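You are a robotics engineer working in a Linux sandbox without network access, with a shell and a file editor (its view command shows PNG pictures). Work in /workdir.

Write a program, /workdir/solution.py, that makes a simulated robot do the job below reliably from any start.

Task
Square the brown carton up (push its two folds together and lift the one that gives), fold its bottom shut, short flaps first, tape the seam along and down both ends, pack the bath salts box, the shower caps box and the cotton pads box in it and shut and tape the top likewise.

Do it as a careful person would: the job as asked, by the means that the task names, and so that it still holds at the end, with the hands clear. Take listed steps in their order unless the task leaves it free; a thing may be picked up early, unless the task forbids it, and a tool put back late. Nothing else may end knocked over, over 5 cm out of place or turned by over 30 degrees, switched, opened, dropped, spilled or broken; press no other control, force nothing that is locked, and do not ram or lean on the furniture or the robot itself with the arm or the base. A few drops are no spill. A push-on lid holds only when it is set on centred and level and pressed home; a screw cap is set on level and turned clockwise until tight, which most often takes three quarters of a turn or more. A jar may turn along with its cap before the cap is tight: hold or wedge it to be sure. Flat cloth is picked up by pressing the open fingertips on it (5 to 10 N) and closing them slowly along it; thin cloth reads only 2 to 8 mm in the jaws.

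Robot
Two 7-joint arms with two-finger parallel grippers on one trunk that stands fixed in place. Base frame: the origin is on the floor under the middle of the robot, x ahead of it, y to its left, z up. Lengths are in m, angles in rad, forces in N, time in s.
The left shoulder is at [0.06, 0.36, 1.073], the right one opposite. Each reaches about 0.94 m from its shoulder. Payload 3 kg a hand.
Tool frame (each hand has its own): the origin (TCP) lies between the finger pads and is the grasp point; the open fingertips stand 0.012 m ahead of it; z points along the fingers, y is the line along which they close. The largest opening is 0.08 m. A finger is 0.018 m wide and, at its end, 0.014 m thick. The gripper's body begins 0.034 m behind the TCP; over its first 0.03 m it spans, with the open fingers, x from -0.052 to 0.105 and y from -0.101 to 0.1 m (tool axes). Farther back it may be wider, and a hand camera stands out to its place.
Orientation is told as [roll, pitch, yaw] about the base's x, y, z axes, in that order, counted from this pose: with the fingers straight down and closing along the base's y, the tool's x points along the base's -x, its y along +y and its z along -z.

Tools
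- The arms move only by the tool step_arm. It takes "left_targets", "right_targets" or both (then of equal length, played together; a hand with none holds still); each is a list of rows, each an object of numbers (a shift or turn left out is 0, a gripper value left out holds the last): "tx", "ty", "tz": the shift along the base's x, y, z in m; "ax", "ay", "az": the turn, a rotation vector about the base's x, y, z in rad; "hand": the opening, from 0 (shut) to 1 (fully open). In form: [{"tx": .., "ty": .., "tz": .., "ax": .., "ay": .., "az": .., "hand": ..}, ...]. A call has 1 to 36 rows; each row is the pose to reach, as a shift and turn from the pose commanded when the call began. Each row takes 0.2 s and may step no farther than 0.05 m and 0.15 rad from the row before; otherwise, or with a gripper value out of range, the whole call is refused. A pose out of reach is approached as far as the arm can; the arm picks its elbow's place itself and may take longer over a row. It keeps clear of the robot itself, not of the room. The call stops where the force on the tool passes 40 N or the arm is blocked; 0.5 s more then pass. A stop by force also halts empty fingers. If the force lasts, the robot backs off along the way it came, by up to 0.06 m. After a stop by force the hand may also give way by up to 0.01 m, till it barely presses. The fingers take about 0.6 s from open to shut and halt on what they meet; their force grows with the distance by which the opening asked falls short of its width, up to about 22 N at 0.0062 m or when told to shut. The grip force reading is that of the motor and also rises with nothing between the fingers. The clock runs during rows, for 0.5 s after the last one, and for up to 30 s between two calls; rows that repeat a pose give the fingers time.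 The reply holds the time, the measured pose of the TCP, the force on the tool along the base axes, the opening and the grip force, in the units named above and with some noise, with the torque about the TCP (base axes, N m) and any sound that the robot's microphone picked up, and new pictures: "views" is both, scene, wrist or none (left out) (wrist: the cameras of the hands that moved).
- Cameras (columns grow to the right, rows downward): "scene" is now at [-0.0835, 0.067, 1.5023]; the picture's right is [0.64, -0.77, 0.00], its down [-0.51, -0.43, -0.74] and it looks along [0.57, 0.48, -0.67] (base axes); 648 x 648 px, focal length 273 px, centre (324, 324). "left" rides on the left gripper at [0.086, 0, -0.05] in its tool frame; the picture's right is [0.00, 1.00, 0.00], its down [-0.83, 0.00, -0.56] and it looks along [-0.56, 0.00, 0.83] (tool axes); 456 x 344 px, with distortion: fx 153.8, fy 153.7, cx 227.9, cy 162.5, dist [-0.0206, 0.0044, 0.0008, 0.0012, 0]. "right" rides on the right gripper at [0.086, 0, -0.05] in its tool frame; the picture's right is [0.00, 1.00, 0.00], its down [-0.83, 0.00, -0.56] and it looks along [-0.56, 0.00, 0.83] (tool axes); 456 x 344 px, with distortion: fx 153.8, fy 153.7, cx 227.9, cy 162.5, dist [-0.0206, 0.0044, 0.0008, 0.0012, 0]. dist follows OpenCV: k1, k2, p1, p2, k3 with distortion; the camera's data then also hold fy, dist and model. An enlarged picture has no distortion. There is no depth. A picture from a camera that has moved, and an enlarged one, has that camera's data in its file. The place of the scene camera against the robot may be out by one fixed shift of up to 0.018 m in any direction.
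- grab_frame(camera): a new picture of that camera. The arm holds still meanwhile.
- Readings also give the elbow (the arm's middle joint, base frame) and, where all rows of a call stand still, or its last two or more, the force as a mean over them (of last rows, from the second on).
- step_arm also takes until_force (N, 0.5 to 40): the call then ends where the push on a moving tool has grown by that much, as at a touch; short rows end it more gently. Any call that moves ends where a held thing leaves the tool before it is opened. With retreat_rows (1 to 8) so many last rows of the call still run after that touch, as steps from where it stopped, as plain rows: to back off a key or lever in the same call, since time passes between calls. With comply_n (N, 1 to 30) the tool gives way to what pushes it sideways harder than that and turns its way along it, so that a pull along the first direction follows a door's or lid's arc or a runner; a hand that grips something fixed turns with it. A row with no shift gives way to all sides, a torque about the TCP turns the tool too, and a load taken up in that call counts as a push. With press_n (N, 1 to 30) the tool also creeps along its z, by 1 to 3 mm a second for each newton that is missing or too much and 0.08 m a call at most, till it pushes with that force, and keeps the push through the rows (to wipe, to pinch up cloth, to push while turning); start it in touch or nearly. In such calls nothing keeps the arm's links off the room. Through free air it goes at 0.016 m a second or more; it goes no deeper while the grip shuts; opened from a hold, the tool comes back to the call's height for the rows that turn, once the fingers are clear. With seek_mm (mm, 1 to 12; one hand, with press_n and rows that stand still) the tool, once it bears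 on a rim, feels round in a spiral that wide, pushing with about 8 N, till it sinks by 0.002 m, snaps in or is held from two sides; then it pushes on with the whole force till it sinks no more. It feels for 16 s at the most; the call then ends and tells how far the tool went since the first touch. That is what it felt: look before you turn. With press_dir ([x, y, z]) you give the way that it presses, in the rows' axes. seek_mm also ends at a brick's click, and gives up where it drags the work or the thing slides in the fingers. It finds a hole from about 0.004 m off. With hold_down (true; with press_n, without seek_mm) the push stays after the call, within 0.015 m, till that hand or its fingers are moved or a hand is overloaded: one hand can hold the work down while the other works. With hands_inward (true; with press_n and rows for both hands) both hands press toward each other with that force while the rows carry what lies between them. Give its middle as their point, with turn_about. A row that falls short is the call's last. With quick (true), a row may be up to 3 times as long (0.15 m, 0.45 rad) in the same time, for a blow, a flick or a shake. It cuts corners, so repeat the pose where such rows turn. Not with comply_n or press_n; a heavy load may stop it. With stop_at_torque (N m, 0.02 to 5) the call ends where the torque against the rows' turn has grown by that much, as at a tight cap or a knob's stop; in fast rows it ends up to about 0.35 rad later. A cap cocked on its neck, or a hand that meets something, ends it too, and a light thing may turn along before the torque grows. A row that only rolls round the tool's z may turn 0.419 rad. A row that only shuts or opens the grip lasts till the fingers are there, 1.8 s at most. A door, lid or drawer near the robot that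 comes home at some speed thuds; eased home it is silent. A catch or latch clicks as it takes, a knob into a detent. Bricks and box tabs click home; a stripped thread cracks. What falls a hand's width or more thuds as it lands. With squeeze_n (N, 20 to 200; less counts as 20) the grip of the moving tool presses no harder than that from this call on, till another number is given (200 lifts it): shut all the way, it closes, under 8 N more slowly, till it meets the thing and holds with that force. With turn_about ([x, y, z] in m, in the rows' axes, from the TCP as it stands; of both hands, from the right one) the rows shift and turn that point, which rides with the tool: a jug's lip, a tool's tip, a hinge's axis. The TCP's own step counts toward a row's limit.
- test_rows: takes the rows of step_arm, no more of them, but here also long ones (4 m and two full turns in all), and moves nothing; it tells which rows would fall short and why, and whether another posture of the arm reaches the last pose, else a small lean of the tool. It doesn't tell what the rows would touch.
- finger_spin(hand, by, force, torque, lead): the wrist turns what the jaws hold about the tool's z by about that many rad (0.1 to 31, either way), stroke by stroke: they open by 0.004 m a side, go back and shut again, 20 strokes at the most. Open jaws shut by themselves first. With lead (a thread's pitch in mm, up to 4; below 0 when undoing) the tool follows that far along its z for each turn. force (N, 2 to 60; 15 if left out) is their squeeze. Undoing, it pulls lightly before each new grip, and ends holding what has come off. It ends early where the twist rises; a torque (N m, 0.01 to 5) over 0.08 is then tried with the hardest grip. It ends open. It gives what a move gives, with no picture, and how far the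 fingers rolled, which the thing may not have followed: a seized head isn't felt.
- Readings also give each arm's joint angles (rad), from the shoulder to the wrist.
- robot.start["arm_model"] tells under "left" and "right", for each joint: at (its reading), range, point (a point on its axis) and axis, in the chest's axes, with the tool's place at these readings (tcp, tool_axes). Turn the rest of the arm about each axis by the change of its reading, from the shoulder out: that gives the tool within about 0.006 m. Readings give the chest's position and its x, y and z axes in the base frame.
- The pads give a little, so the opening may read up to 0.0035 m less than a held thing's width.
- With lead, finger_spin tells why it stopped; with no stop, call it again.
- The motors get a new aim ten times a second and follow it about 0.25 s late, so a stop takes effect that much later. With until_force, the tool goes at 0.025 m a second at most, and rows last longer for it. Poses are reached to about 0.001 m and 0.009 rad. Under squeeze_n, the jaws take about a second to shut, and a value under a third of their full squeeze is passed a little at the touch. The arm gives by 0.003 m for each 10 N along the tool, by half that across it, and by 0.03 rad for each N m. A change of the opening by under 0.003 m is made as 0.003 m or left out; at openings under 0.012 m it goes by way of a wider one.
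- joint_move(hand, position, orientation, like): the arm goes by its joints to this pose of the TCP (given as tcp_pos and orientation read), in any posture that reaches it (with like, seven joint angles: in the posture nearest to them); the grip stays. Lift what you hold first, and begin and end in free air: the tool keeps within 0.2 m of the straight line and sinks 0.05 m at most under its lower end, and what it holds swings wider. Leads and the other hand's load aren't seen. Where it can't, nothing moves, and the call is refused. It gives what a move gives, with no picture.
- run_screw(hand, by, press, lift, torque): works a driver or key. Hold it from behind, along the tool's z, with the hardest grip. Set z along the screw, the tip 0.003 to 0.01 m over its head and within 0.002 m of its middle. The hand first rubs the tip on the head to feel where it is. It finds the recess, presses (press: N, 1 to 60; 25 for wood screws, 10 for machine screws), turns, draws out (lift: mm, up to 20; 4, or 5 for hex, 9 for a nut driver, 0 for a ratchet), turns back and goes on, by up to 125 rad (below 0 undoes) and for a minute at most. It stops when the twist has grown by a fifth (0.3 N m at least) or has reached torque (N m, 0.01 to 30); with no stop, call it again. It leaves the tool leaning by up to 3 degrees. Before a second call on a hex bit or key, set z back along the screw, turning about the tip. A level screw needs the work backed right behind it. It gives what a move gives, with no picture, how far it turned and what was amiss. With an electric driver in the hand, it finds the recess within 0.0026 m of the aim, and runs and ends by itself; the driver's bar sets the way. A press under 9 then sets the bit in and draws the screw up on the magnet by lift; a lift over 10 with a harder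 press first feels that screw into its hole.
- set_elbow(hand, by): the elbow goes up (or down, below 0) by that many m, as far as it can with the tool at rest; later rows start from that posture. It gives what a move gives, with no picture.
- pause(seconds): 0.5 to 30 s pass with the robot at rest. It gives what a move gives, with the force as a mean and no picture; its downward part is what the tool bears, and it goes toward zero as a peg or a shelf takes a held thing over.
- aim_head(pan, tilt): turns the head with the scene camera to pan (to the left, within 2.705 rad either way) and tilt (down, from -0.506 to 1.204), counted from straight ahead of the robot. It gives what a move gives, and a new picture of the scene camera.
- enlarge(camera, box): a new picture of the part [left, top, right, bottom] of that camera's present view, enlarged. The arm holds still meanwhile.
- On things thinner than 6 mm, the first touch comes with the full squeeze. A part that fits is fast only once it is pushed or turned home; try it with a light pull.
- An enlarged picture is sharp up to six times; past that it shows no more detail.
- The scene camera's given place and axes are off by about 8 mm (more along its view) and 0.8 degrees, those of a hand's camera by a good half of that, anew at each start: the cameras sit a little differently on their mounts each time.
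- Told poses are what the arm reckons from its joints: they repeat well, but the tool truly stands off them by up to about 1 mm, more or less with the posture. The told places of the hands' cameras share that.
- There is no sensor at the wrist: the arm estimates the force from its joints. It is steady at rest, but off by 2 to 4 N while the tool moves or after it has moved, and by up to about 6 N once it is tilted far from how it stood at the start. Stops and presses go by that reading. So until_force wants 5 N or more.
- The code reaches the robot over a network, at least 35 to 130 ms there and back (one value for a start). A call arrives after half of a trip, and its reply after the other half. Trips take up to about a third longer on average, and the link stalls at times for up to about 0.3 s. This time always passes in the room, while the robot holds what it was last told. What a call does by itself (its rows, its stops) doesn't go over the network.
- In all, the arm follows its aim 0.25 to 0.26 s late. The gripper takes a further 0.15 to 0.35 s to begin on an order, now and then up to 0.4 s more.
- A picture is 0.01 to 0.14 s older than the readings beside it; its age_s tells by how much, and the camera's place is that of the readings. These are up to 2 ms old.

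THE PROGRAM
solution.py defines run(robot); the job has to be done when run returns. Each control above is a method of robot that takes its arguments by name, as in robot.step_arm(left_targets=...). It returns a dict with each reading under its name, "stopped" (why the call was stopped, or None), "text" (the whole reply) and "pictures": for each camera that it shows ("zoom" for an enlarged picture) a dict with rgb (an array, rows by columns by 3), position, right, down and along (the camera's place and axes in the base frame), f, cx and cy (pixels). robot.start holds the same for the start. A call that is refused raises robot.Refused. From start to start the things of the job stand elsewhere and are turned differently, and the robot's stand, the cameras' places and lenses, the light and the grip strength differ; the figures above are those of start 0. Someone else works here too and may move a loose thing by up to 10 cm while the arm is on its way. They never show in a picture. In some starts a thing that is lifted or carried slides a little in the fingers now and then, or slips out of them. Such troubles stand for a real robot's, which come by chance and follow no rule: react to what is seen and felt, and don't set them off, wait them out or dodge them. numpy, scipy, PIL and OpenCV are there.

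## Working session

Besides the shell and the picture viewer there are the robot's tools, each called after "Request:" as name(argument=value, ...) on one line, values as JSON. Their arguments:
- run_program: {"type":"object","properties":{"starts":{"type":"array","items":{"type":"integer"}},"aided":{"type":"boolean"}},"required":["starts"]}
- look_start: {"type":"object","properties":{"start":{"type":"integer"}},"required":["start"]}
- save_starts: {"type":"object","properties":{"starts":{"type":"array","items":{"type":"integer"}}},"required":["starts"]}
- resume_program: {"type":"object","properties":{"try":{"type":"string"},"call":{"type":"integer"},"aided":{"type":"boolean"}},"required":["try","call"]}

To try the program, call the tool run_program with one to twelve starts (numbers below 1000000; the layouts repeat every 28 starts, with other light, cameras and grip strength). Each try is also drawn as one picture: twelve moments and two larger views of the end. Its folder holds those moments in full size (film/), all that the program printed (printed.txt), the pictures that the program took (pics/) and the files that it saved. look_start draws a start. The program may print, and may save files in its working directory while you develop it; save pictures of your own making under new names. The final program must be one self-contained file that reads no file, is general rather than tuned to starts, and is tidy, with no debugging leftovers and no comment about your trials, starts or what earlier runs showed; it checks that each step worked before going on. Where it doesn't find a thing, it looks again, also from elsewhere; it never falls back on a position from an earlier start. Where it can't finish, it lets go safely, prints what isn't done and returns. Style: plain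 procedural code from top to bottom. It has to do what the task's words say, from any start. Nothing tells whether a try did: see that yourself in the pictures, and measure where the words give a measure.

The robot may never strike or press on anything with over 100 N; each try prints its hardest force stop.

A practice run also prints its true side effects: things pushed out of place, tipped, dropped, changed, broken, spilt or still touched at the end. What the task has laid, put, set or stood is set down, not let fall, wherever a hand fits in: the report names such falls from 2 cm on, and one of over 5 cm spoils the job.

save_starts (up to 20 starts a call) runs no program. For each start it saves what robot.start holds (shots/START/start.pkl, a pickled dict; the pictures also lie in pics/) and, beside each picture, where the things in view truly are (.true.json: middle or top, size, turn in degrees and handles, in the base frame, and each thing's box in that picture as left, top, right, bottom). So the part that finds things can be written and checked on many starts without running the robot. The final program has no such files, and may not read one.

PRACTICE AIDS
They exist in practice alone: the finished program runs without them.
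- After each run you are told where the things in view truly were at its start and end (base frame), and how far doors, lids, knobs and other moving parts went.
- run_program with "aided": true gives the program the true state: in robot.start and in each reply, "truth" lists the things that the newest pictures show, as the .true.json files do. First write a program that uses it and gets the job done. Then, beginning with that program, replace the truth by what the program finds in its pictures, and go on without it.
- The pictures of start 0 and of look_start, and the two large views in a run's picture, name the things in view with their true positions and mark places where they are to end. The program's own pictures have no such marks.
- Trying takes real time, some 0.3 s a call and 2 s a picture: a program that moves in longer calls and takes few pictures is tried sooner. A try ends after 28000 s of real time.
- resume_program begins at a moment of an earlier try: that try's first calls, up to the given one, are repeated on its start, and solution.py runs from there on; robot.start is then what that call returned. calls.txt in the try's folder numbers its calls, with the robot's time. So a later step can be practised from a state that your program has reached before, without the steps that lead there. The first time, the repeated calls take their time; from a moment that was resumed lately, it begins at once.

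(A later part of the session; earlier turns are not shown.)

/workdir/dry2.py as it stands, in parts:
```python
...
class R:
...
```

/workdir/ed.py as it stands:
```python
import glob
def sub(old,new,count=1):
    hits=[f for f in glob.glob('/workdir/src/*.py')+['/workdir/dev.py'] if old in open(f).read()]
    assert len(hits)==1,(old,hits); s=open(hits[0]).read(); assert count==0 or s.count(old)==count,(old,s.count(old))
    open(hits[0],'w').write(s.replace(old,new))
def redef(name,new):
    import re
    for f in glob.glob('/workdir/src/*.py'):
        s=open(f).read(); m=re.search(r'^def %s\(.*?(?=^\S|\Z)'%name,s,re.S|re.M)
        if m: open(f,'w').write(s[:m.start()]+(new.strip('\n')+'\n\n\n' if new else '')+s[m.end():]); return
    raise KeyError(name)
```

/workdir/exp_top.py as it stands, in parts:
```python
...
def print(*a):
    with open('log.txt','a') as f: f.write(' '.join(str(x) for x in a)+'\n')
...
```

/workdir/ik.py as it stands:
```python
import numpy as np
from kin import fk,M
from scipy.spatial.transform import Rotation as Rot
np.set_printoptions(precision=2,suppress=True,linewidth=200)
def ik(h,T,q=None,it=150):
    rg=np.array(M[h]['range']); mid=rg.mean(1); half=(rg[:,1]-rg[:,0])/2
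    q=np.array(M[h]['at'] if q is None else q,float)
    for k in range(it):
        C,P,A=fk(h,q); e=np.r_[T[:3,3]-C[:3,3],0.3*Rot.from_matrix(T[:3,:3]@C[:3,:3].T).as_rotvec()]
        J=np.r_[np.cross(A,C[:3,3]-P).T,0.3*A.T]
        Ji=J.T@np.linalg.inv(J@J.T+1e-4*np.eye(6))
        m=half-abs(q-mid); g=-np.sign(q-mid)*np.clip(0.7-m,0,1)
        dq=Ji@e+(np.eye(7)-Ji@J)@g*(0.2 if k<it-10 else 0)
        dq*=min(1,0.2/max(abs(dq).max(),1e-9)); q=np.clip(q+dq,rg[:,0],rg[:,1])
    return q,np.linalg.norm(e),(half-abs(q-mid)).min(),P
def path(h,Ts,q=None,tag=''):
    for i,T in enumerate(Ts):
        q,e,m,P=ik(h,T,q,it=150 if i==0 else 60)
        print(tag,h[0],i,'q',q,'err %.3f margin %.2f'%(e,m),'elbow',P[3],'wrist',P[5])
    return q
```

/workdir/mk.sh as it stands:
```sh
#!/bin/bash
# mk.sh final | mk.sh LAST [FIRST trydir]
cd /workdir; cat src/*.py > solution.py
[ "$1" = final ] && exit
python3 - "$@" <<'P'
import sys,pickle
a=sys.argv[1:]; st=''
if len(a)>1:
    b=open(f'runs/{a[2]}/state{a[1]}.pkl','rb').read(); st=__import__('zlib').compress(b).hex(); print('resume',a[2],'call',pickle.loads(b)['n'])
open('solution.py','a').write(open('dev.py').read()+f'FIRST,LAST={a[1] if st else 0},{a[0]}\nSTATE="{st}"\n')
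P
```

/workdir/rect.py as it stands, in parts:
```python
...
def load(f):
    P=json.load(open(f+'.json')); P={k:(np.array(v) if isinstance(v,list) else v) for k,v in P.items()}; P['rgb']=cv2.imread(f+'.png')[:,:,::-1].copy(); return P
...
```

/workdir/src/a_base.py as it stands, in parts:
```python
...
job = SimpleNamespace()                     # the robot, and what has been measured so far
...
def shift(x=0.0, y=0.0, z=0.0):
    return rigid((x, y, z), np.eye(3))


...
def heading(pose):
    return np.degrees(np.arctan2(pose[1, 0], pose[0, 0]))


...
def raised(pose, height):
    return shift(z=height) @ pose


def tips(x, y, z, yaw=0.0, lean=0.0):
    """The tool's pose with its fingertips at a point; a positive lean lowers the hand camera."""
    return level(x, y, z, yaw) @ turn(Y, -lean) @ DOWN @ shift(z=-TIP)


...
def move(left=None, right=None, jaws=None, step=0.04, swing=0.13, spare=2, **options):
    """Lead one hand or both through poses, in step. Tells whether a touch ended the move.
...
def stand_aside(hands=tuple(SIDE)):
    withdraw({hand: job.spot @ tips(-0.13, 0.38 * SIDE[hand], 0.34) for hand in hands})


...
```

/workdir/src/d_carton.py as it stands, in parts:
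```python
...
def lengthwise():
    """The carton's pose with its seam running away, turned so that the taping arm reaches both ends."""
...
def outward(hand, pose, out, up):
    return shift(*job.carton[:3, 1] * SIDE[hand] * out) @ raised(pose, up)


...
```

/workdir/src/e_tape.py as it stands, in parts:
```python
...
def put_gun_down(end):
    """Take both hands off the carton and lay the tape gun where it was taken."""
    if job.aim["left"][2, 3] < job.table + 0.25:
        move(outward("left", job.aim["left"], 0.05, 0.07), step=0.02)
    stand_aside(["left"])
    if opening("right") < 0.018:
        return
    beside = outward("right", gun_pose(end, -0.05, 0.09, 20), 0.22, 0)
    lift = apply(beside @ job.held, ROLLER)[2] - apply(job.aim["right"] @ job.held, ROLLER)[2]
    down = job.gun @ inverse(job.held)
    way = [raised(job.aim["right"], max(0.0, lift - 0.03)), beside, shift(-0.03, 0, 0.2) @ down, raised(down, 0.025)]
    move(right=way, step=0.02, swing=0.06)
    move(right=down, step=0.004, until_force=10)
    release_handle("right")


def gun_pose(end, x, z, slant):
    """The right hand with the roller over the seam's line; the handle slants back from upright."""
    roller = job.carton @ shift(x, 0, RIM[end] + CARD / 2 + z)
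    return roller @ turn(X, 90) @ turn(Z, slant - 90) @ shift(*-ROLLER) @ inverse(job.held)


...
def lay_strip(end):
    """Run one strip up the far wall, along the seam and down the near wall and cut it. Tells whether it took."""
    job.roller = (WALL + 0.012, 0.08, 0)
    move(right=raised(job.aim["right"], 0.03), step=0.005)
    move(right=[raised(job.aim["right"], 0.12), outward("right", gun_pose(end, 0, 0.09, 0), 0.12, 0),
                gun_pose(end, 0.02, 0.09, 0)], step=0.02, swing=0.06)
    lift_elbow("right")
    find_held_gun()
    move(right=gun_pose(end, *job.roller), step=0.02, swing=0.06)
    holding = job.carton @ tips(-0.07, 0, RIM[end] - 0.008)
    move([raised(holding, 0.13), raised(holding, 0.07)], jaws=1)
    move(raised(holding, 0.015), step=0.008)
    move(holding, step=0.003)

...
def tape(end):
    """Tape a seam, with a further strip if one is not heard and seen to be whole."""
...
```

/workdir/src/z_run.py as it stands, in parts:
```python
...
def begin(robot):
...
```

```bash
cd /workdir && cat dry2.py | head -70; cat kin.py | head -60
```

```text
# kinematic + clearance dry run of the carton steps for several spots
import sys,numpy as np,warnings; warnings.simplefilter("ignore")
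sys.path.insert(0,'/workdir')
from ik import ik; from kin import fk,M
src=''.join(open(f).read() for f in sorted(__import__('glob').glob('/workdir/src/*.py'))); exec(src)
A=np.arange(0,360,30)
HAND=np.vstack([CUBE*[.036,.202,.065]+[0,0,-.0675],CUBE*[.024,.04,.037]+[-.04,0,-.0635],apply(shift(*MARK)@turn(Y,MARK_TILT),CUBE*.024),CUBE*[.018,.108,0]+[0,0,.012]]+[disc(-Z*z,r) for z,r in((.11,.044),(.14,.044),(.165,.05),(.2,.05),(.25,.05))])
class R:
    class Refused(Exception): pass
    def __init__(s): s.q={h:np.array(M[h]['at']) for h in SIDE}; s.T={h:fk(h,s.q[h])[0] for h in SIDE}; s.start=s.rep(); s.low={}; s.bad={}
    def rep(s):
        r=dict(stopped=None,text='heard: rip snap')
        for h in SIDE: r[h+'_tcp_pos']=s.T[h][:3,3]; r[h+'_orientation']=Rotation.from_matrix((s.T[h]@DOWN)[:3,:3]).as_euler('xyz'); r[h+'_force']=[20,0,0]; r[h+"_elbow"]=[0,0,0]; r[h+'_opening']=.052 if h=='left' else .022
        return r
    def pause(s,**k): return s.rep()
    set_elbow=pause
    def step_arm(s,**k):
        f=sys._getframe(2)
        while f.f_code.co_name in('move','move_both','move_one','set_jaws','roll_to','stand_aside'): f=f.f_back
        for h in SIDE:
            C=s.T[h]; key='%s:%d%s'%(f.f_code.co_name[:9],f.f_lineno,h[0])
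            for w in k.get(h+'_targets',[]):
                v=np.array(list(w.values())); T=rigid(C[:3,3]+v[:3],Rotation.from_rotvec(v[3:6]).as_matrix()@C[:3,:3])
                s.q[h],e,m,P=ik(h,T,s.q[h],it=13); s.T[h]=T; m=min(m,s.q[h][3]-.45)-e*10
                if m<.2 and m<s.bad.get(key,(9,))[0]: s.bad[key]=(round(m,2),s.q[h].round(1))
                p=apply(inverse(job.spot)@T,HAND); l=p[p[:,2]<.061]
                if len(l) and np.abs(l[:,1]).max()>max(.24,s.low.get(key,0)): s.low[key]=round(float(np.abs(l[:,1]).max()),3)
                if p[p[:,0]>-.2,2].min(initial=1)<.001: s.bad[key+'TABLE']=(p[:,2].min().round(3),)
        return s.rep()
find_carton=lambda near,end,short=0,long=0:(near,[short]*2,[long]*2)
find_tube=lambda near,a:(near,[a]); find_gun=lambda near:near; find_held_gun=lambda:0; find_box=lambda n,near:near
force=lambda h,k=[0]:(k.__setitem__(0,k[0]+1),job.carton[:3,0]*-SIDE[h]*13)[1]
fetch_gun=lambda:0
def seam_is_taped(*a): return True
for a in sys.argv[1:]:
    r,b=map(float,a.split(',')); rb=R(); begin(rb); job.table=.735; job.spot=turn(Z,b)@shift(r,0,job.table); job.carton=job.spot@turn(Z,-90)
    job.gun=level(.72,-.5+b*.015,.765,10+b); job.boxes={n:job.spot@shift(-.08+.08*i,.32) for i,n in enumerate(BOXES)}
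    stand_aside()
    for n,st,*ar in STEPS[6:]: st(*ar)
    print('==',a); [print('  ',k,*v) for k,v in rb.bad.items()]
print({k:v for k,v in rb.low.items() if k[:4] not in('pick','put_')})
import numpy as np, pickle
from scipy.spatial.transform import Rotation as Rot
M=pickle.load(open('/workdir/shots/14/start.pkl','rb'))['arm_model']
def skew(a): return np.array([[0,-a[2],a[1]],[a[2],0,-a[0]],[-a[1],a[0],0]])
def fk(h,q):
    m=M[h]; R=np.eye(3); t=np.array([0,0,1.073]); P=[];A=[]
    for i in range(7):
        a=np.array(m['axis'][i]); a/=np.linalg.norm(a); p=np.array(m['point'][i]); P.append(R@p+t); A.append(R@a)
        K=skew(a); d=q[i]-m['at'][i]; Ri=np.eye(3)+np.sin(d)*K+(1-np.cos(d))*K@K
        t=t+R@(p-Ri@p); R=R@Ri
    T=np.eye(4); T[:3,:3]=R@np.array(m['tool_axes']).T; T[:3,3]=R@m['tcp']+t
    return T,np.array(P),np.array(A)
if __name__=='__main__':
    np.set_printoptions(precision=4,suppress=True,linewidth=200)
    for h in ('left','right'):
        T,P,A=fk(h,np.zeros(7)); print(T[:3]); print(np.c_[P,A])
```

```bash
cd /workdir
python3 - <<'E'
from ed import *
sub('''    way = [raised(job.aim["right"], max(0.0, lift - 0.03)), beside, shift(-0.03, 0, 0.2) @ down, raised(down, 0.025)]
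    move(right=way, step=0.02, swing=0.06)
''','''    way = [raised(job.aim["right"], max(0.0, lift - 0.03)), beside, gun_level(), raised(down, 0.1), raised(down, 0.025)]
    move(right=way, step=0.02, swing=0.06)
''')
sub('''    move(right=[raised(job.aim["right"], 0.12), outward("right", gun_pose(end, 0, 0.09, 0), 0.12, 0),
''','''    move(right=[raised(job.aim["right"], 0.07), gun_level(), outward("right", gun_pose(end, 0, 0.09, 0), 0.12, 0),
''')
sub('''def gun_pose(end, x, z, slant):''','''def gun_level():
    """The right hand beside the carton with the tape gun level: here it has room to turn it upright."""
    return job.carton @ tips(0, -0.34, 0.18)


def gun_pose(end, x, z, slant):''')
E
cat > dry3.py <<'E'
# dry run of the taping for the spots and gun poses of earlier tries
import sys,glob,pickle,os
a=sys.argv[1:]; sys.argv=sys.argv[:1]; exec(open('/workdir/dry2.py').read())
seen=set()
for d in sorted(glob.glob('runs/05[0-9]_*'),reverse=True):
    L=int(d.split('start')[1])%28
    if L in seen or not os.path.exists(d+'/state9.pkl'): continue
    seen.add(L); s=pickle.load(open(d+'/state9.pkl','rb')); rb=R(); begin(rb)
    for k in('table','spot','gun'): setattr(job,k,s[k])
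    job.carton=lengthwise(); stand_aside(); tape('bottom'); tape('top')
    print(L,'%.0f %.0f'%(heading(job.spot),heading(job.carton)),{k:v[0] for k,v in rb.bad.items()})
E
time python3 dry3.py 2>&1 | sed 's/np.float64//g' | cut -c1-220
```

```text
Traceback (most recent call last):
  File "/workdir/dry3.py", line 3, in <module>
    a=sys.argv[1:]; sys.argv=sys.argv[:1]; exec(open('/workdir/dry2.py').read())
                                           ~~~~^^^^^^^^^^^^^^^^^^^^^^^^^^^^^^^^^
  File "<string>", line 41, in <module>
NameError: name 'rb' is not defined. Did you mean: 're'?
real	0m0.436s
user	0m0.573s
sys	0m0.046s
```

```bash
cd /workdir && sed -i "s|exec(open('/workdir/dry2.py').read())|exec(open('/workdir/dry2.py').read().split('for a in sys.argv')[0])|" dry3.py && time python3 dry3.py 2>&1 | sed 's/np.float64//g' | cut -c1-220
```

```text
5 -13 7 {'lay_strip:1130r': (0.18), 'tape_wall:1095r': (0.19)}
14 0 0 {}
25 0 0 {}
24 0 0 {}
22 -10 0 {'lay_strip:1130r': (0.18), 'tape_wall:1095r': (0.2)}
21 3 3 {}
11 -8 4 {'lay_strip:1130r': (0.17), 'tape_wall:1095r': (0.19)}
1 0 0 {}
20 0 0 {}
17 -7 3 {'lay_strip:1130r': (0.18), 'tape_wall:1095r': (0.2)}
16 0 0 {}
13 0 0 {}
12 0 0 {}
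10 0 0 {}
0 17 -8 {}
27 15 -3 {}
26 2 2 {}
2 -8 4 {'lay_strip:1130r': (0.18)}
19 0 0 {}
15 0 -10 {}
8 0 0 {}
7 0 0 {}
3 0 0 {}
9 11 -1 {}
6 7 1 {}
23 1 1 {}
real	1m14.838s
user	1m14.864s
sys	0m0.056s
```

```bash
cd /workdir && ./mk.sh 14
```

```text
(no output)
```

Request:
run_program(starts=[53,39,28,32,46,31,35,36,34,37,51,55], aided=true)

```text
start 53: the program ran to its end; ended at 684 s after 301 calls; force stops 0; side effects: none; picture: runs/059_start53/film.png
truly, at the start (base frame, m): brown carton middle [0.647, 0.075, 0.737], turned -81.0 degrees; bath salts box middle [0.603, 0.236, 0.76], turned 9.0 degrees; brown carton inside top [0.606, 0.069, 0.809], turned -81.0 degrees; shower caps box middle [0.57, 0.32, 0.751], turned -11.0 degrees; cotton pads box middle [0.708, 0.4, 0.762], turned 18.0 degrees; brown carton back bottom flap middle [0.586, -0.076, 0.746], turned to 0.0 degrees (shut 90.0, open 0.0); brown carton back wall middle [0.669, -0.063, 0.746], turned to 178.0 degrees (shut 90.0, open 0.0); brown carton back top flap middle [0.752, -0.05, 0.746], turned to 0.0 degrees (shut 90.0, open 0.0); brown carton front bottom flap middle [0.564, 0.062, 0.737], turned to 0.0 degrees (shut 90.0, open 0.0); red tape gun middle [0.838, -0.249, 0.764], turned 42.0 degrees; brown carton left bottom flap middle [0.563, 0.097, 0.743], turned to 0.0 degrees (shut 90.0, open 0.0); brown carton left wall middle [0.642, 0.11, 0.743], turned to 2.0 degrees (shut 90.0, open 0.0); brown carton front top flap middle [0.73, 0.088, 0.737], turned to 0.0 degrees (shut 90.0, open 0.0); brown carton left top flap middle [0.721, 0.122, 0.743], turned to 0.0 degrees (shut 90.0, open 0.0)
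truly, at the end (base frame, m): brown carton middle [0.634, -0.071, 0.785], turned 180.0 degrees; bath salts box middle [0.684, -0.002, 0.767], turned -1.0 degrees; brown carton inside top [0.634, 0.0, 0.743], turned 180.0 degrees; shower caps box middle [0.682, 0.0, 0.808], turned -1.0 degrees; cotton pads box middle [0.583, 0.0, 0.769], turned -179.0 degrees; brown carton back top flap middle [0.628, 0.036, 0.833], turned to 90.3 degrees (shut 90.0, open 0.0); brown carton front top flap middle [0.634, -0.036, 0.833], turned to 90.3 degrees (shut 90.0, open 0.0); brown carton back wall middle [0.628, 0.072, 0.785], turned to 92.8 degrees (shut 90.0, open 0.0)
truly, parts that move: brown carton back bottom flap turns from 90 (shut) to 0 (open) degrees: 0 at the start, 0 to 90.5 on the way, 90 at the end; brown carton back wall turns from 90 (shut) to 0 (open) degrees: 178 at the start, 46.6 to 178 on the way, 92.8 at the end; brown carton back top flap turns from 90 (shut) to 0 (open) degrees: 0 at the start, -88.2 to 90.3 on the way, 90.3 at the end; brown carton front bottom flap turns from 90 (shut) to 0 (open) degrees: 0 at the start, -0.1 to 90.4 on the way, 90 at the end; brown carton left bottom flap turns from 90 (shut) to 0 (open) degrees: 0 at the start, 0 to 154.7 on the way, 89.7 at the end; brown carton left wall turns from 90 (shut) to 0 (open) degrees: 2 at the start, 2 to 133.4 on the way, 87.2 at the end; brown carton front top flap turns from 90 (shut) to 0 (open) degrees: 0 at the start, -89.2 to 90.3 on the way, 90.3 at the end; brown carton left top flap turns from 90 (shut) to 0 (open) degrees: 0 at the start, 0 to 93.1 on the way, 90 at the end

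start 39: the program ran to its end; ended at 349 s after 188 calls; force stops 0; side effects: none; picture: runs/059_start39/film.png
truly, at the start (base frame, m): bath salts box middle [0.608, -0.138, 0.771], turned 16.0 degrees; brown carton inside top [0.656, -0.31, 0.82], turned -135.0 degrees; shower caps box middle [0.623, -0.012, 0.762], turned 57.0 degrees; cotton pads box middle [0.763, -0.087, 0.773], turned -67.0 degrees; brown carton back bottom flap middle [0.528, -0.38, 0.757], turned to 0.0 degrees (shut 90.0, open 0.0); brown carton right bottom flap middle [0.506, -0.407, 0.75], turned to -0.0 degrees (shut 90.0, open 0.0); brown carton left bottom flap middle [0.654, -0.258, 0.754], turned to 0.0 degrees (shut 90.0, open 0.0); brown carton back wall middle [0.587, -0.439, 0.757], turned to 178.0 degrees (shut 90.0, open 0.0); brown carton front bottom flap middle [0.626, -0.28, 0.748], turned to 0.0 degrees (shut 90.0, open 0.0); brown carton left wall middle [0.71, -0.315, 0.754], turned to 2.0 degrees (shut 90.0, open 0.0); brown carton back top flap middle [0.647, -0.498, 0.757], turned to 0.0 degrees (shut 90.0, open 0.0)
truly, at the end (base frame, m): brown carton middle [0.621, -0.017, 0.865], turned -176.0 degrees; bath salts box middle [0.68, 0.22, 0.771], turned -8.0 degrees; brown carton inside top [0.625, -0.088, 0.907], turned -176.0 degrees; shower caps box middle [0.57, 0.244, 0.762], turned -8.0 degrees; cotton pads box middle [0.79, 0.195, 0.773], turned -8.0 degrees; red tape gun middle [0.599, -0.532, 0.774], turned -23.0 degrees
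truly, parts that move: brown carton back bottom flap turns from 90 (shut) to 0 (open) degrees: 0 at the start, 0 to 86.3 on the way, 49.4 at the end; brown carton right bottom flap turns from 90 (shut) to 0 (open) degrees: -0 at the start, -0 to 158.2 on the way, 95.6 at the end; brown carton left bottom flap turns from 90 (shut) to 0 (open) degrees: 0 at the start, 0 to 154.6 on the way, 93.2 at the end; brown carton back wall turns from 90 (shut) to 0 (open) degrees: 178 at the start, 46.9 to 178 on the way, 91.1 at the end; brown carton front bottom flap turns from 90 (shut) to 0 (open) degrees: 0 at the start, -0.1 to 86.6 on the way, 49.6 at the end; brown carton left wall turns from 90 (shut) to 0 (open) degrees: 2 at the start, 2 to 133.1 on the way, 88.9 at the end; brown carton back top flap turns from 90 (shut) to 0 (open) degrees: 0 at the start, 0 to 1.5 on the way, 1.5 at the end; brown carton left top flap turns from 90 (shut) to 0 (open) degrees: 0 at the start, 0 to 0 on the way, 0 at the end

start 28: the program ran to its end; ended at 768 s after 356 calls; force stops 0; side effects: none; picture: runs/059_start28/film.png
truly, at the start (base frame, m): brown carton middle [0.727, -0.165, 0.735], turned -96.0 degrees; bath salts box middle [0.736, 0.06, 0.759], turned -44.0 degrees; brown carton inside top [0.685, -0.161, 0.807], turned -96.0 degrees; shower caps box middle [0.703, 0.252, 0.75], turned -98.0 degrees; cotton pads box middle [0.927, 0.142, 0.761], turned -1.0 degrees; brown carton back bottom flap middle [0.63, -0.296, 0.744], turned to 0.0 degrees (shut 90.0, open 0.0); brown carton front bottom flap middle [0.643, -0.157, 0.735], turned to 0.0 degrees (shut 90.0, open 0.0); brown carton back wall middle [0.713, -0.304, 0.744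], turned to 178.0 degrees (shut 90.0, open 0.0); brown carton left bottom flap middle [0.651, -0.122, 0.742], turned to 0.0 degrees (shut 90.0, open 0.0); brown carton left wall middle [0.73, -0.13, 0.742], turned to 2.0 degrees (shut 90.0, open 0.0); brown carton back top flap middle [0.797, -0.312, 0.744], turned to 0.0 degrees (shut 90.0, open 0.0); brown carton front top flap middle [0.81, -0.173, 0.735], turned to 0.0 degrees (shut 90.0, open 0.0); brown carton left top flap middle [0.81, -0.138, 0.742], turned to 0.0 degrees (shut 90.0, open 0.0); red tape gun middle [0.801, -0.534, 0.763], turned 3.0 degrees; leaflet middle [1.018, -0.18, 0.866], turned -94.0 degrees
truly, at the end (base frame, m): brown carton middle [0.644, -0.069, 0.783], turned -180.0 degrees; bath salts box middle [0.695, 0.002, 0.766], turned -1.0 degrees; brown carton inside top [0.644, 0.002, 0.741], turned -180.0 degrees; shower caps box middle [0.691, 0.003, 0.807], turned 0.0 degrees; cotton pads box middle [0.596, -0.004, 0.768], turned -177.0 degrees; brown carton back top flap middle [0.637, 0.039, 0.831], turned to 90.3 degrees (shut 90.0, open 0.0); brown carton back wall middle [0.637, 0.074, 0.783], turned to 92.7 degrees (shut 90.0, open 0.0)
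truly, parts that move: brown carton back bottom flap turns from 90 (shut) to 0 (open) degrees: 0 at the start, 0 to 90.4 on the way, 90 at the end; brown carton front bottom flap turns from 90 (shut) to 0 (open) degrees: 0 at the start, -0.2 to 90.4 on the way, 90 at the end; brown carton back wall turns from 90 (shut) to 0 (open) degrees: 178 at the start, 47.9 to 178 on the way, 92.7 at the end; brown carton left bottom flap turns from 90 (shut) to 0 (open) degrees: 0 at the start, 0 to 156 on the way, 89.7 at the end; brown carton left wall turns from 90 (shut) to 0 (open) degrees: 2 at the start, 2 to 132.1 on the way, 87.3 at the end; brown carton back top flap turns from 90 (shut) to 0 (open) degrees: 0 at the start, -89 to 90.3 on the way, 90.3 at the end; brown carton front top flap turns from 90 (shut) to 0 (open) degrees: 0 at the start, -89 to 90.3 on the way, 90.3 at the end; brown carton left top flap turns from 90 (shut) to 0 (open) degrees: 0 at the start, 0 to 93.2 on the way, 90 at the end

start 32: the program ran to its end; ended at 770 s after 354 calls; force stops 0; side effects: none; picture: runs/059_start32/film.png
truly, at the start (base frame, m): bath salts box middle [0.608, -0.108, 0.762], turned -98.0 degrees; brown carton inside top [0.637, -0.318, 0.811], turned -115.0 degrees; shower caps box middle [0.728, -0.003, 0.753], turned 4.0 degrees; cotton pads box middle [0.849, -0.218, 0.764], turned 169.0 degrees; brown carton back bottom flap middle [0.539, -0.427, 0.748], turned to 0.0 degrees (shut 90.0, open 0.0); brown carton right bottom flap middle [0.528, -0.46, 0.742], turned to -0.0 degrees (shut 90.0, open 0.0); brown carton front bottom flap middle [0.599, -0.3, 0.739], turned to 0.0 degrees (shut 90.0, open 0.0); brown carton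 back wall middle [0.615, -0.463, 0.748], turned to 178.0 degrees (shut 90.0, open 0.0); brown carton left bottom flap middle [0.617, -0.27, 0.746], turned to 0.0 degrees (shut 90.0, open 0.0); brown carton left wall middle [0.69, -0.304, 0.746], turned to 2.0 degrees (shut 90.0, open 0.0); brown carton back top flap middle [0.691, -0.498, 0.748], turned to 0.0 degrees (shut 90.0, open 0.0)
truly, at the end (base frame, m): brown carton middle [0.604, -0.07, 0.787], turned 7.0 degrees; bath salts box middle [0.666, -0.136, 0.77], turned 7.0 degrees; brown carton inside top [0.613, -0.141, 0.745], turned 7.0 degrees; shower caps box middle [0.666, -0.134, 0.811], turned 7.0 degrees; cotton pads box middle [0.567, -0.149, 0.772], turned 6.0 degrees; brown carton front top flap middle [0.609, -0.105, 0.835], turned to 90.3 degrees (shut 90.0, open 0.0); brown carton left top flap middle [0.544, -0.149, 0.832], turned to 89.9 degrees (shut 90.0, open 0.0)
truly, parts that move: brown carton back bottom flap turns from 90 (shut) to 0 (open) degrees: 0 at the start, 0 to 90.5 on the way, 90 at the end; brown carton right bottom flap turns from 90 (shut) to 0 (open) degrees: -0 at the start, -0 to 156.6 on the way, 89.7 at the end; brown carton front bottom flap turns from 90 (shut) to 0 (open) degrees: 0 at the start, -0.1 to 90.5 on the way, 90 at the end; brown carton back wall turns from 90 (shut) to 0 (open) degrees: 178 at the start, 46.6 to 178 on the way, 91.5 at the end; brown carton left bottom flap turns from 90 (shut) to 0 (open) degrees: 0 at the start, 0 to 152.9 on the way, 89.7 at the end; brown carton left wall turns from 90 (shut) to 0 (open) degrees: 2 at the start, 2 to 133.4 on the way, 88.5 at the end; brown carton back top flap turns from 90 (shut) to 0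 (open) degrees: 0 at the start, -88.6 to 90.3 on the way, 90.3 at the end; brown carton left top flap turns from 90 (shut) to 0 (open) degrees: 0 at the start, 0 to 116.4 on the way, 89.9 at the end

start 46: the program ran to its end; ended at 757 s after 346 calls; force stops 0; side effects: none; picture: runs/059_start46/film.png
truly, at the start (base frame, m): bath salts box middle [0.544, 0.004, 0.762], turned 43.0 degrees; brown carton inside top [0.632, -0.216, 0.811], turned -123.0 degrees; shower caps box middle [0.74, 0.032, 0.753], turned 3.0 degrees; cotton pads box middle [0.731, -0.048, 0.764], turned -14.0 degrees; brown carton back bottom flap middle [0.52, -0.311, 0.748], turned to 0.0 degrees (shut 90.0, open 0.0); brown carton right bottom flap middle [0.505, -0.342, 0.741], turned to -0.0 degrees (shut 90.0, open 0.0); brown carton back wall middle [0.591, -0.356, 0.748], turned to 178.0 degrees (shut 90.0, open 0.0); brown carton front bottom flap middle [0.597, -0.193, 0.739], turned to 0.0 degrees (shut 90.0, open 0.0); brown carton back top flap middle [0.661, -0.402, 0.748], turned to 0.0 degrees (shut 90.0, open 0.0); brown carton left bottom flap middle [0.619, -0.166, 0.745], turned to 0.0 degrees (shut 90.0, open 0.0); brown carton left wall middle [0.686, -0.209, 0.745], turned to 2.0 degrees (shut 90.0, open 0.0); brown carton front top flap middle [0.737, -0.285, 0.739], turned to 0.0 degrees (shut 90.0, open 0.0); brown carton left top flap middle [0.753, -0.253, 0.745], turned to 0.0 degrees (shut 90.0, open 0.0); red tape gun middle [0.615, -0.616, 0.766], turned 17.0 degrees
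truly, at the end (base frame, m): brown carton middle [0.634, -0.072, 0.787], turned 180.0 degrees; bath salts box middle [0.683, -0.001, 0.769], turned 0.0 degrees; brown carton inside top [0.635, 0.0, 0.745], turned 180.0 degrees; shower caps box middle [0.682, 0.001, 0.81], turned 0.0 degrees; cotton pads box middle [0.588, -0.001, 0.771], turned -180.0 degrees; red tape gun middle [0.614, -0.611, 0.766], turned 17.0 degrees; brown carton back top flap middle [0.628, 0.036, 0.835], turned to 90.3 degrees (shut 90.0, open 0.0); brown carton front top flap middle [0.634, -0.036, 0.835], turned to 90.3 degrees (shut 90.0, open 0.0)
truly, parts that move: brown carton back bottom flap turns from 90 (shut) to 0 (open) degrees: 0 at the start, 0 to 90.4 on the way, 90 at the end; brown carton right bottom flap turns from 90 (shut) to 0 (open) degrees: -0 at the start, -0 to 155.5 on the way, 89.7 at the end; brown carton back wall turns from 90 (shut) to 0 (open) degrees: 178 at the start, 47.1 to 178 on the way, 92.8 at the end; brown carton front bottom flap turns from 90 (shut) to 0 (open) degrees: 0 at the start, 0 to 90.4 on the way, 90 at the end; brown carton back top flap turns from 90 (shut) to 0 (open) degrees: 0 at the start, -88.1 to 90.3 on the way, 90.3 at the end; brown carton left bottom flap turns from 90 (shut) to 0 (open) degrees: 0 at the start, 0 to 154.4 on the way, 89.7 at the end; brown carton left wall turns from 90 (shut) to 0 (open) degrees: 2 at the start, 2 to 132.9 on the way, 87.2 at the end; brown carton front top flap turns from 90 (shut) to 0 (open) degrees: 0 at the start, -88.3 to 90.3 on the way, 90.3 at the end

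start 31: the program ran to its end; ended at 709 s after 333 calls; force stops 0; side effects: none; picture: runs/059_start31/film.png
truly, at the start (base frame, m): bath salts box middle [0.613, 0.127, 0.759], turned 106.0 degrees; brown carton inside top [0.585, -0.074, 0.807], turned -92.0 degrees; shower caps box middle [0.505, 0.155, 0.75], turned -8.0 degrees; cotton pads box middle [0.668, 0.26, 0.761], turned 45.0 degrees; brown carton back wall middle [0.621, -0.215, 0.744], turned to 178.0 degrees (shut 90.0, open 0.0); brown carton back bottom flap middle [0.537, -0.212, 0.744], turned to 0.0 degrees (shut 90.0, open 0.0); brown carton back top flap middle [0.705, -0.219, 0.744], turned to 0.0 degrees (shut 90.0, open 0.0); red tape gun middle [0.655, -0.463, 0.763], turned 8.0 degrees; brown carton front bottom flap middle [0.543, -0.072, 0.735], turned to 0.0 degrees (shut 90.0, open 0.0); brown carton left wall middle [0.628, -0.04, 0.742], turned to 2.0 degrees (shut 90.0, open 0.0); brown carton left bottom flap middle [0.548, -0.037, 0.742], turned to 0.0 degrees (shut 90.0, open 0.0); brown carton front top flap middle [0.71, -0.079, 0.735], turned to 0.0 degrees (shut 90.0, open 0.0); brown carton left top flap middle [0.708, -0.044, 0.742], turned to 0.0 degrees (shut 90.0, open 0.0); leaflet middle [0.992, -0.16, 0.866], turned -92.0 degrees
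truly, at the end (base frame, m): brown carton middle [0.636, -0.072, 0.783], turned 180.0 degrees; bath salts box middle [0.685, -0.003, 0.766], turned -180.0 degrees; brown carton inside top [0.636, 0.0, 0.741], turned 180.0 degrees; shower caps box middle [0.684, -0.001, 0.807], turned 0.0 degrees; cotton pads box middle [0.586, -0.007, 0.768], turned 179.0 degrees; red tape gun middle [0.655, -0.458, 0.763], turned 7.0 degrees; brown carton back top flap middle [0.63, 0.036, 0.831], turned to 90.3 degrees (shut 90.0, open 0.0); brown carton front top flap middle [0.636, -0.036, 0.831], turned to 90.3 degrees (shut 90.0, open 0.0); brown carton back wall middle [0.63, 0.072, 0.783], turned to 92.8 degrees (shut 90.0, open 0.0)
truly, parts that move: brown carton back wall turns from 90 (shut) to 0 (open) degrees: 178 at the start, 47.1 to 178 on the way, 92.8 at the end; brown carton back bottom flap turns from 90 (shut) to 0 (open) degrees: 0 at the start, 0 to 90.4 on the way, 90 at the end; brown carton back top flap turns from 90 (shut) to 0 (open) degrees: 0 at the start, -89.3 to 90.3 on the way, 90.3 at the end; brown carton front bottom flap turns from 90 (shut) to 0 (open) degrees: 0 at the start, -0.2 to 90.5 on the way, 90 at the end; brown carton left wall turns from 90 (shut) to 0 (open) degrees: 2 at the start, 2 to 132.9 on the way, 87.2 at the end; brown carton left bottom flap turns from 90 (shut) to 0 (open) degrees: 0 at the start, 0 to 159.5 on the way, 89.7 at the end; brown carton front top flap turns from 90 (shut) to 0 (open) degrees: 0 at the start, -88.3 to 90.3 on the way, 90.3 at the end; brown carton left top flap turns from 90 (shut) to 0 (open) degrees: 0 at the start, 0 to 93.3 on the way, 90 at the end

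start 35: the program ran to its end; ended at 887 s after 406 calls; force stops 0; side effects: bath salts on the floor; shower caps on the floor; picture: runs/059_start35/film.png
truly, at the start (base frame, m): brown carton middle [0.651, -0.204, 0.737], turned -128.0 degrees; bath salts box middle [0.763, 0.105, 0.761], turned -169.0 degrees; brown carton inside top [0.618, -0.178, 0.809], turned -128.0 degrees; shower caps box middle [0.54, 0.036, 0.752], turned -78.0 degrees; cotton pads box middle [0.686, -0.025, 0.763], turned -30.0 degrees; brown carton back bottom flap middle [0.499, -0.262, 0.746], turned to 0.0 degrees (shut 90.0, open 0.0); brown carton back wall middle [0.564, -0.314, 0.746], turned to 178.0 degrees (shut 90.0, open 0.0); brown carton back top flap middle [0.63, -0.366, 0.746], turned to 0.0 degrees (shut 90.0, open 0.0); brown carton front bottom flap middle [0.586, -0.152, 0.737], turned to 0.0 degrees (shut 90.0, open 0.0); brown carton left bottom flap middle [0.611, -0.127, 0.744], turned to 0.0 degrees (shut 90.0, open 0.0); brown carton left wall middle [0.673, -0.177, 0.744], turned to 2.0 degrees (shut 90.0, open 0.0); brown carton front top flap middle [0.717, -0.257, 0.737], turned to 0.0 degrees (shut 90.0, open 0.0); brown carton left top flap middle [0.736, -0.227, 0.744], turned to 0.0 degrees (shut 90.0, open 0.0); red tape gun middle [0.727, -0.582, 0.765], turned 7.0 degrees
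truly, at the end (base frame, m): brown carton middle [0.629, 0.017, 0.045], turned 109.0 degrees; bath salts box middle [0.32, 0.109, 0.021], turned -134.0 degrees; brown carton inside top [0.697, 0.04, 0.003], turned 109.0 degrees; shower caps box middle [0.232, 0.214, 0.012], turned 133.0 degrees; cotton pads box middle [0.701, 0.104, 0.03], turned 146.0 degrees
truly, parts that move: brown carton back bottom flap turns from 90 (shut) to 0 (open) degrees: 0 at the start, 0 to 90.4 on the way, 90 at the end; brown carton back wall turns from 90 (shut) to 0 (open) degrees: 178 at the start, 46 to 178 on the way, 92.8 at the end; brown carton back top flap turns from 90 (shut) to 0 (open) degrees: 0 at the start, -131.7 to 2 on the way, -77.3 at the end; brown carton front bottom flap turns from 90 (shut) to 0 (open) degrees: 0 at the start, 0 to 90.4 on the way, 90 at the end; brown carton left bottom flap turns from 90 (shut) to 0 (open) degrees: 0 at the start, 0 to 155.1 on the way, 89.7 at the end; brown carton left wall turns from 90 (shut) to 0 (open) degrees: 2 at the start, 2 to 134 on the way, 87.2 at the end; brown carton front top flap turns from 90 (shut) to 0 (open) degrees: 0 at the start, -102.3 to 1 on the way, -60 at the end; brown carton left top flap turns from 90 (shut) to 0 (open) degrees: 0 at the start, -6.7 to 1.3 on the way, -6.7 at the end

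start 36: the program ran to its end; ended at 771 s after 354 calls; force stops 1, the hardest at 40 N; side effects: none; picture: runs/059_start36/film.png
truly, at the start (base frame, m): bath salts box middle [0.598, 0.003, 0.76], turned -121.0 degrees; brown carton inside top [0.62, -0.155, 0.808], turned -124.0 degrees; shower caps box middle [0.844, 0.061, 0.751], turned -168.0 degrees; cotton pads box middle [0.717, 0.088, 0.762], turned 147.0 degrees; brown carton back bottom flap middle [0.507, -0.247, 0.745], turned to 0.0 degrees (shut 90.0, open 0.0); brown carton back wall middle [0.576, -0.295, 0.745], turned to 178.0 degrees (shut 90.0, open 0.0); brown carton front bottom flap middle [0.585, -0.132, 0.737], turned to 0.0 degrees (shut 90.0, open 0.0); brown carton back top flap middle [0.645, -0.342, 0.745], turned to 0.0 degrees (shut 90.0, open 0.0); brown carton left bottom flap middle [0.608, -0.105, 0.743], turned to 0.0 degrees (shut 90.0, open 0.0); brown carton left wall middle [0.675, -0.15, 0.743], turned to 2.0 degrees (shut 90.0, open 0.0); brown carton front top flap middle [0.724, -0.226, 0.737], turned to 0.0 degrees (shut 90.0, open 0.0); brown carton left top flap middle [0.741, -0.195, 0.743], turned to 0.0 degrees (shut 90.0, open 0.0)
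truly, at the end (base frame, m): brown carton middle [0.635, -0.073, 0.785], turned -180.0 degrees; bath salts box middle [0.683, -0.003, 0.767], turned -180.0 degrees; brown carton inside top [0.634, -0.001, 0.743], turned -180.0 degrees; shower caps box middle [0.682, -0.001, 0.808], turned -180.0 degrees; cotton pads box middle [0.584, -0.004, 0.769], turned 0.0 degrees; red tape gun middle [0.659, -0.594, 0.764], turned 5.0 degrees; brown carton front top flap middle [0.635, -0.037, 0.833], turned to 90.3 degrees (shut 90.0, open 0.0); brown carton back top flap middle [0.628, 0.035, 0.833], turned to 90.3 degrees (shut 90.0, open 0.0)
truly, parts that move: brown carton back bottom flap turns from 90 (shut) to 0 (open) degrees: 0 at the start, 0 to 90.5 on the way, 90 at the end; brown carton back wall turns from 90 (shut) to 0 (open) degrees: 178 at the start, 47.3 to 178 on the way, 92.8 at the end; brown carton front bottom flap turns from 90 (shut) to 0 (open) degrees: 0 at the start, -0.3 to 90.4 on the way, 90 at the end; brown carton back top flap turns from 90 (shut) to 0 (open) degrees: 0 at the start, -88.9 to 90.3 on the way, 90.3 at the end; brown carton left bottom flap turns from 90 (shut) to 0 (open) degrees: 0 at the start, 0 to 154 on the way, 89.7 at the end; brown carton left wall turns from 90 (shut) to 0 (open) degrees: 2 at the start, 2 to 132.7 on the way, 87.2 at the end; brown carton front top flap turns from 90 (shut) to 0 (open) degrees: 0 at the start, -88.3 to 90.3 on the way, 90.3 at the end; brown carton left top flap turns from 90 (shut) to 0 (open) degrees: 0 at the start, 0 to 93.4 on the way, 90 at the end

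start 34: the program ran to its end; ended at 726 s after 335 calls; force stops 0; side effects: none; picture: runs/059_start34/film.png
truly, at the start (base frame, m): bath salts box middle [0.562, 0.198, 0.763], turned 37.0 degrees; brown carton inside top [0.651, 0.02, 0.811], turned -92.0 degrees; shower caps box middle [0.512, 0.308, 0.754], turned -162.0 degrees; cotton pads box middle [0.621, 0.326, 0.765], turned -157.0 degrees; brown carton back bottom flap middle [0.605, -0.119, 0.749], turned to 0.0 degrees (shut 90.0, open 0.0); brown carton back wall middle [0.689, -0.121, 0.749], turned to 178.0 degrees (shut 90.0, open 0.0); red tape gun middle [0.699, -0.334, 0.767], turned 11.0 degrees; brown carton back top flap middle [0.773, -0.124, 0.749], turned to 0.0 degrees (shut 90.0, open 0.0); brown carton left bottom flap middle [0.615, 0.056, 0.746], turned to 0.0 degrees (shut 90.0, open 0.0); brown carton front bottom flap middle [0.61, 0.021, 0.74], turned to 0.0 degrees (shut 90.0, open 0.0); brown carton left wall middle [0.695, 0.053, 0.746], turned to 2.0 degrees (shut 90.0, open 0.0); brown carton front top flap middle [0.777, 0.016, 0.74], turned to 0.0 degrees (shut 90.0, open 0.0); brown carton left top flap middle [0.775, 0.051, 0.746], turned to 0.0 degrees (shut 90.0, open 0.0)
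truly, at the end (base frame, m): brown carton middle [0.63, 0.005, 0.788], turned -179.0 degrees; bath salts box middle [0.68, 0.076, 0.77], turned 0.0 degrees; brown carton inside top [0.629, 0.076, 0.746], turned -179.0 degrees; shower caps box middle [0.678, 0.077, 0.811], turned -179.0 degrees; cotton pads box middle [0.579, 0.073, 0.772], turned 0.0 degrees; red tape gun middle [0.698, -0.329, 0.767], turned 11.0 degrees; brown carton front top flap middle [0.63, 0.04, 0.836], turned to 90.3 degrees (shut 90.0, open 0.0); brown carton back top flap middle [0.623, 0.113, 0.836], turned to 90.3 degrees (shut 90.0, open 0.0)
truly, parts that move: brown carton back bottom flap turns from 90 (shut) to 0 (open) degrees: 0 at the start, 0 to 90.5 on the way, 90 at the end; brown carton back wall turns from 90 (shut) to 0 (open) degrees: 178 at the start, 47.2 to 178 on the way, 92.7 at the end; brown carton back top flap turns from 90 (shut) to 0 (open) degrees: 0 at the start, -88.8 to 90.3 on the way, 90.3 at the end; brown carton left bottom flap turns from 90 (shut) to 0 (open) degrees: 0 at the start, 0 to 153.1 on the way, 89.7 at the end; brown carton front bottom flap turns from 90 (shut) to 0 (open) degrees: 0 at the start, -0.1 to 90.4 on the way, 90 at the end; brown carton left wall turns from 90 (shut) to 0 (open) degrees: 2 at the start, 2 to 132.8 on the way, 87.3 at the end; brown carton front top flap turns from 90 (shut) to 0 (open) degrees: 0 at the start, -88.1 to 90.3 on the way, 90.3 at the end; brown carton left top flap turns from 90 (shut) to 0 (open) degrees: 0 at the start, 0 to 93.3 on the way, 90 at the end

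start 37: the program ran to its end; ended at 278 s after 156 calls; force stops 0; side effects: none; picture: runs/059_start37/film.png
truly, at the start (base frame, m): bath salts box middle [0.504, 0.248, 0.763], turned -14.0 degrees; brown carton inside top [0.679, 0.119, 0.812], turned -85.0 degrees; shower caps box middle [0.565, 0.379, 0.754], turned 73.0 degrees; cotton pads box middle [0.725, 0.338, 0.765], turned -99.0 degrees; brown carton back bottom flap middle [0.649, -0.024, 0.749], turned to 0.0 degrees (shut 90.0, open 0.0); brown carton left bottom flap middle [0.638, 0.151, 0.746], turned to 0.0 degrees (shut 90.0, open 0.0); brown carton front bottom flap middle [0.637, 0.115, 0.74], turned to 0.0 degrees (shut 90.0, open 0.0)
truly, at the end (base frame, m): brown carton middle [0.625, 0.147, 0.857], turned 14.0 degrees; bath salts box middle [0.449, 0.495, 0.763], turned 11.0 degrees; brown carton inside top [0.608, 0.216, 0.899], turned 14.0 degrees; shower caps box middle [0.449, 0.61, 0.754], turned -169.0 degrees; cotton pads box middle [0.521, 0.411, 0.765], turned 11.0 degrees; brown carton back bottom flap middle [0.604, 0.261, 0.928], turned to 51.1 degrees (shut 90.0, open 0.0); brown carton back wall middle [0.597, 0.288, 0.857], turned to 92.8 degrees (shut 90.0, open 0.0); brown carton left bottom flap middle [0.542, 0.199, 0.898], turned to 95.7 degrees (shut 90.0, open 0.0); brown carton left wall middle [0.507, 0.192, 0.857], turned to 87.2 degrees (shut 90.0, open 0.0); brown carton front bottom flap middle [0.619, 0.172, 0.93], turned to 46.5 degrees (shut 90.0, open 0.0); brown carton right bottom flap middle [0.68, 0.235, 0.901], turned to 91.7 degrees (shut 90.0, open 0.0)
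truly, parts that move: brown carton back bottom flap turns from 90 (shut) to 0 (open) degrees: 0 at the start, 0 to 89.4 on the way, 51.1 at the end; brown carton left bottom flap turns from 90 (shut) to 0 (open) degrees: 0 at the start, 0 to 158.8 on the way, 95.7 at the end; brown carton front bottom flap turns from 90 (shut) to 0 (open) degrees: 0 at the start, -0.4 to 82.5 on the way, 46.5 at the end; brown carton left wall turns from 90 (shut) to 0 (open) degrees: 2 at the start, 2 to 133.1 on the way, 87.2 at the end; brown carton left top flap turns from 90 (shut) to 0 (open) degrees: 0 at the start, 0 to 0 on the way, 0 at the end; brown carton back wall turns from 90 (shut) to 0 (open) degrees: 178 at the start, 46.9 to 178 on the way, 92.8 at the end; brown carton back top flap turns from 90 (shut) to 0 (open) degrees: 0 at the start, 0 to 1 on the way, 0.9 at the end; brown carton front top flap turns from 90 (shut) to 0 (open) degrees: 0 at the start, 0 to 1.3 on the way, 1.3 at the end

start 51: the program ran to its end; ended at 714 s after 326 calls; force stops 0; side effects: none; picture: runs/059_start51/film.png
truly, at the start (base frame, m): bath salts box middle [0.731, 0.353, 0.774], turned -9.0 degrees; brown carton inside top [0.6, -0.059, 0.822], turned -2.0 degrees; shower caps box middle [0.628, 0.212, 0.765], turned -74.0 degrees; cotton pads box middle [0.75, 0.226, 0.776], turned 36.0 degrees; brown carton back bottom flap middle [0.739, -0.105, 0.759], turned to 0.0 degrees (shut 90.0, open 0.0); brown carton front bottom flap middle [0.599, -0.101, 0.75], turned to 0.0 degrees (shut 90.0, open 0.0); brown carton left bottom flap middle [0.564, -0.096, 0.757], turned to 0.0 degrees (shut 90.0, open 0.0); brown carton back wall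 middle [0.741, -0.021, 0.759], turned to 178.0 degrees (shut 90.0, open 0.0); brown carton left wall middle [0.566, -0.016, 0.757], turned to 2.0 degrees (shut 90.0, open 0.0); red tape gun middle [0.76, -0.378, 0.778], turned -1.0 degrees; brown carton back top flap middle [0.744, 0.062, 0.759], turned to 0.0 degrees (shut 90.0, open 0.0); brown carton front top flap middle [0.604, 0.066, 0.75], turned to 0.0 degrees (shut 90.0, open 0.0); brown carton right top flap middle [0.778, 0.057, 0.753], turned to -0.0 degrees (shut 90.0, open 0.0); brown carton left top flap middle [0.568, 0.064, 0.757], turned to 0.0 degrees (shut 90.0, open 0.0); leaflet middle [0.994, 0.062, 0.881], turned -66.0 degrees
truly, at the end (base frame, m): brown carton middle [0.633, -0.071, 0.798], turned 180.0 degrees; bath salts box middle [0.683, -0.001, 0.781], turned 0.0 degrees; brown carton inside top [0.633, 0.0, 0.756], turned 180.0 degrees; shower caps box middle [0.681, 0.0, 0.822], turned 0.0 degrees; cotton pads box middle [0.585, -0.001, 0.783], turned 180.0 degrees; red tape gun middle [0.758, -0.375, 0.778], turned 1.0 degrees; brown carton back top flap middle [0.627, 0.037, 0.846], turned to 90.3 degrees (shut 90.0, open 0.0); brown carton front top flap middle [0.633, -0.036, 0.846], turned to 90.3 degrees (shut 90.0, open 0.0); brown carton back wall middle [0.627, 0.072, 0.798], turned to 92.8 degrees (shut 90.0, open 0.0)
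truly, parts that move: brown carton back bottom flap turns from 90 (shut) to 0 (open) degrees: 0 at the start, 0 to 90.4 on the way, 90 at the end; brown carton front bottom flap turns from 90 (shut) to 0 (open) degrees: 0 at the start, -0.1 to 90.5 on the way, 90 at the end; brown carton left bottom flap turns from 90 (shut) to 0 (open) degrees: 0 at the start, 0 to 159.7 on the way, 89.7 at the end; brown carton back wall turns from 90 (shut) to 0 (open) degrees: 178 at the start, 46.4 to 178 on the way, 92.8 at the end; brown carton left wall turns from 90 (shut) to 0 (open) degrees: 2 at the start, 2 to 133.6 on the way, 87.2 at the end; brown carton back top flap turns from 90 (shut) to 0 (open) degrees: 0 at the start, -88.5 to 90.3 on the way, 90.3 at the end; brown carton front top flap turns from 90 (shut) to 0 (open) degrees: 0 at the start, -88.6 to 90.3 on the way, 90.3 at the end; brown carton right top flap turns from 90 (shut) to 0 (open) degrees: -0 at the start, -0.1 to 116.5 on the way, 90 at the end

start 55: the program ran to its end; ended at 704 s after 314 calls; force stops 0; side effects: none; picture: runs/059_start55/film.png
truly, at the start (base frame, m): brown carton middle [0.619, 0.12, 0.741], turned -75.0 degrees; bath salts box middle [0.531, 0.281, 0.765], turned 95.0 degrees; brown carton inside top [0.578, 0.11, 0.813], turned -75.0 degrees; shower caps box middle [0.59, 0.505, 0.756], turned -15.0 degrees; cotton pads box middle [0.418, 0.32, 0.767], turned 135.0 degrees; brown carton back wall middle [0.654, -0.015, 0.75], turned to 178.0 degrees (shut 90.0, open 0.0); brown carton back bottom flap middle [0.573, -0.036, 0.75], turned to 0.0 degrees (shut 90.0, open 0.0); brown carton back top flap middle [0.735, 0.006, 0.75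], turned to 0.0 degrees (shut 90.0, open 0.0); brown carton front bottom flap middle [0.538, 0.099, 0.741], turned to 0.0 degrees (shut 90.0, open 0.0); brown carton left wall middle [0.61, 0.154, 0.748], turned to 2.0 degrees (shut 90.0, open 0.0); brown carton left bottom flap middle [0.533, 0.134, 0.748], turned to 0.0 degrees (shut 90.0, open 0.0); brown carton front top flap middle [0.7, 0.141, 0.741], turned to 0.0 degrees (shut 90.0, open 0.0); brown carton left top flap middle [0.687, 0.174, 0.748], turned to 0.0 degrees (shut 90.0, open 0.0); red tape gun middle [0.758, -0.242, 0.769], turned 25.0 degrees; leaflet middle [0.993, 0.145, 0.872], turned -75.0 degrees
truly, at the end (base frame, m): brown carton middle [0.609, 0.091, 0.79], turned 177.0 degrees; bath salts box middle [0.661, 0.158, 0.772], turned 177.0 degrees; brown carton inside top [0.612, 0.162, 0.747], turned 177.0 degrees; shower caps box middle [0.659, 0.16, 0.813], turned -2.0 degrees; cotton pads box middle [0.562, 0.164, 0.774], turned -3.0 degrees; red tape gun middle [0.757, -0.236, 0.769], turned 23.0 degrees; brown carton right top flap middle [0.538, 0.168, 0.834], turned to 90.0 degrees (shut 90.0, open 0.0); brown carton front top flap middle [0.61, 0.126, 0.838], turned to 90.3 degrees (shut 90.0, open 0.0)
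truly, parts that move: brown carton back wall turns from 90 (shut) to 0 (open) degrees: 178 at the start, 47.3 to 178 on the way, 92.7 at the end; brown carton back bottom flap turns from 90 (shut) to 0 (open) degrees: 0 at the start, 0 to 90.4 on the way, 90 at the end; brown carton back top flap turns from 90 (shut) to 0 (open) degrees: 0 at the start, -88.5 to 90.3 on the way, 90.3 at the end; brown carton front bottom flap turns from 90 (shut) to 0 (open) degrees: 0 at the start, -0.6 to 90.5 on the way, 90 at the end; brown carton left wall turns from 90 (shut) to 0 (open) degrees: 2 at the start, 2 to 132.7 on the way, 87.3 at the end; brown carton left bottom flap turns from 90 (shut) to 0 (open) degrees: 0 at the start, 0 to 157.5 on the way, 89.7 at the end; brown carton front top flap turns from 90 (shut) to 0 (open) degrees: 0 at the start, -87.5 to 90.3 on the way, 90.3 at the end; brown carton left top flap turns from 90 (shut) to 0 (open) degrees: 0 at the start, 0 to 93.2 on the way, 90 at the end
```

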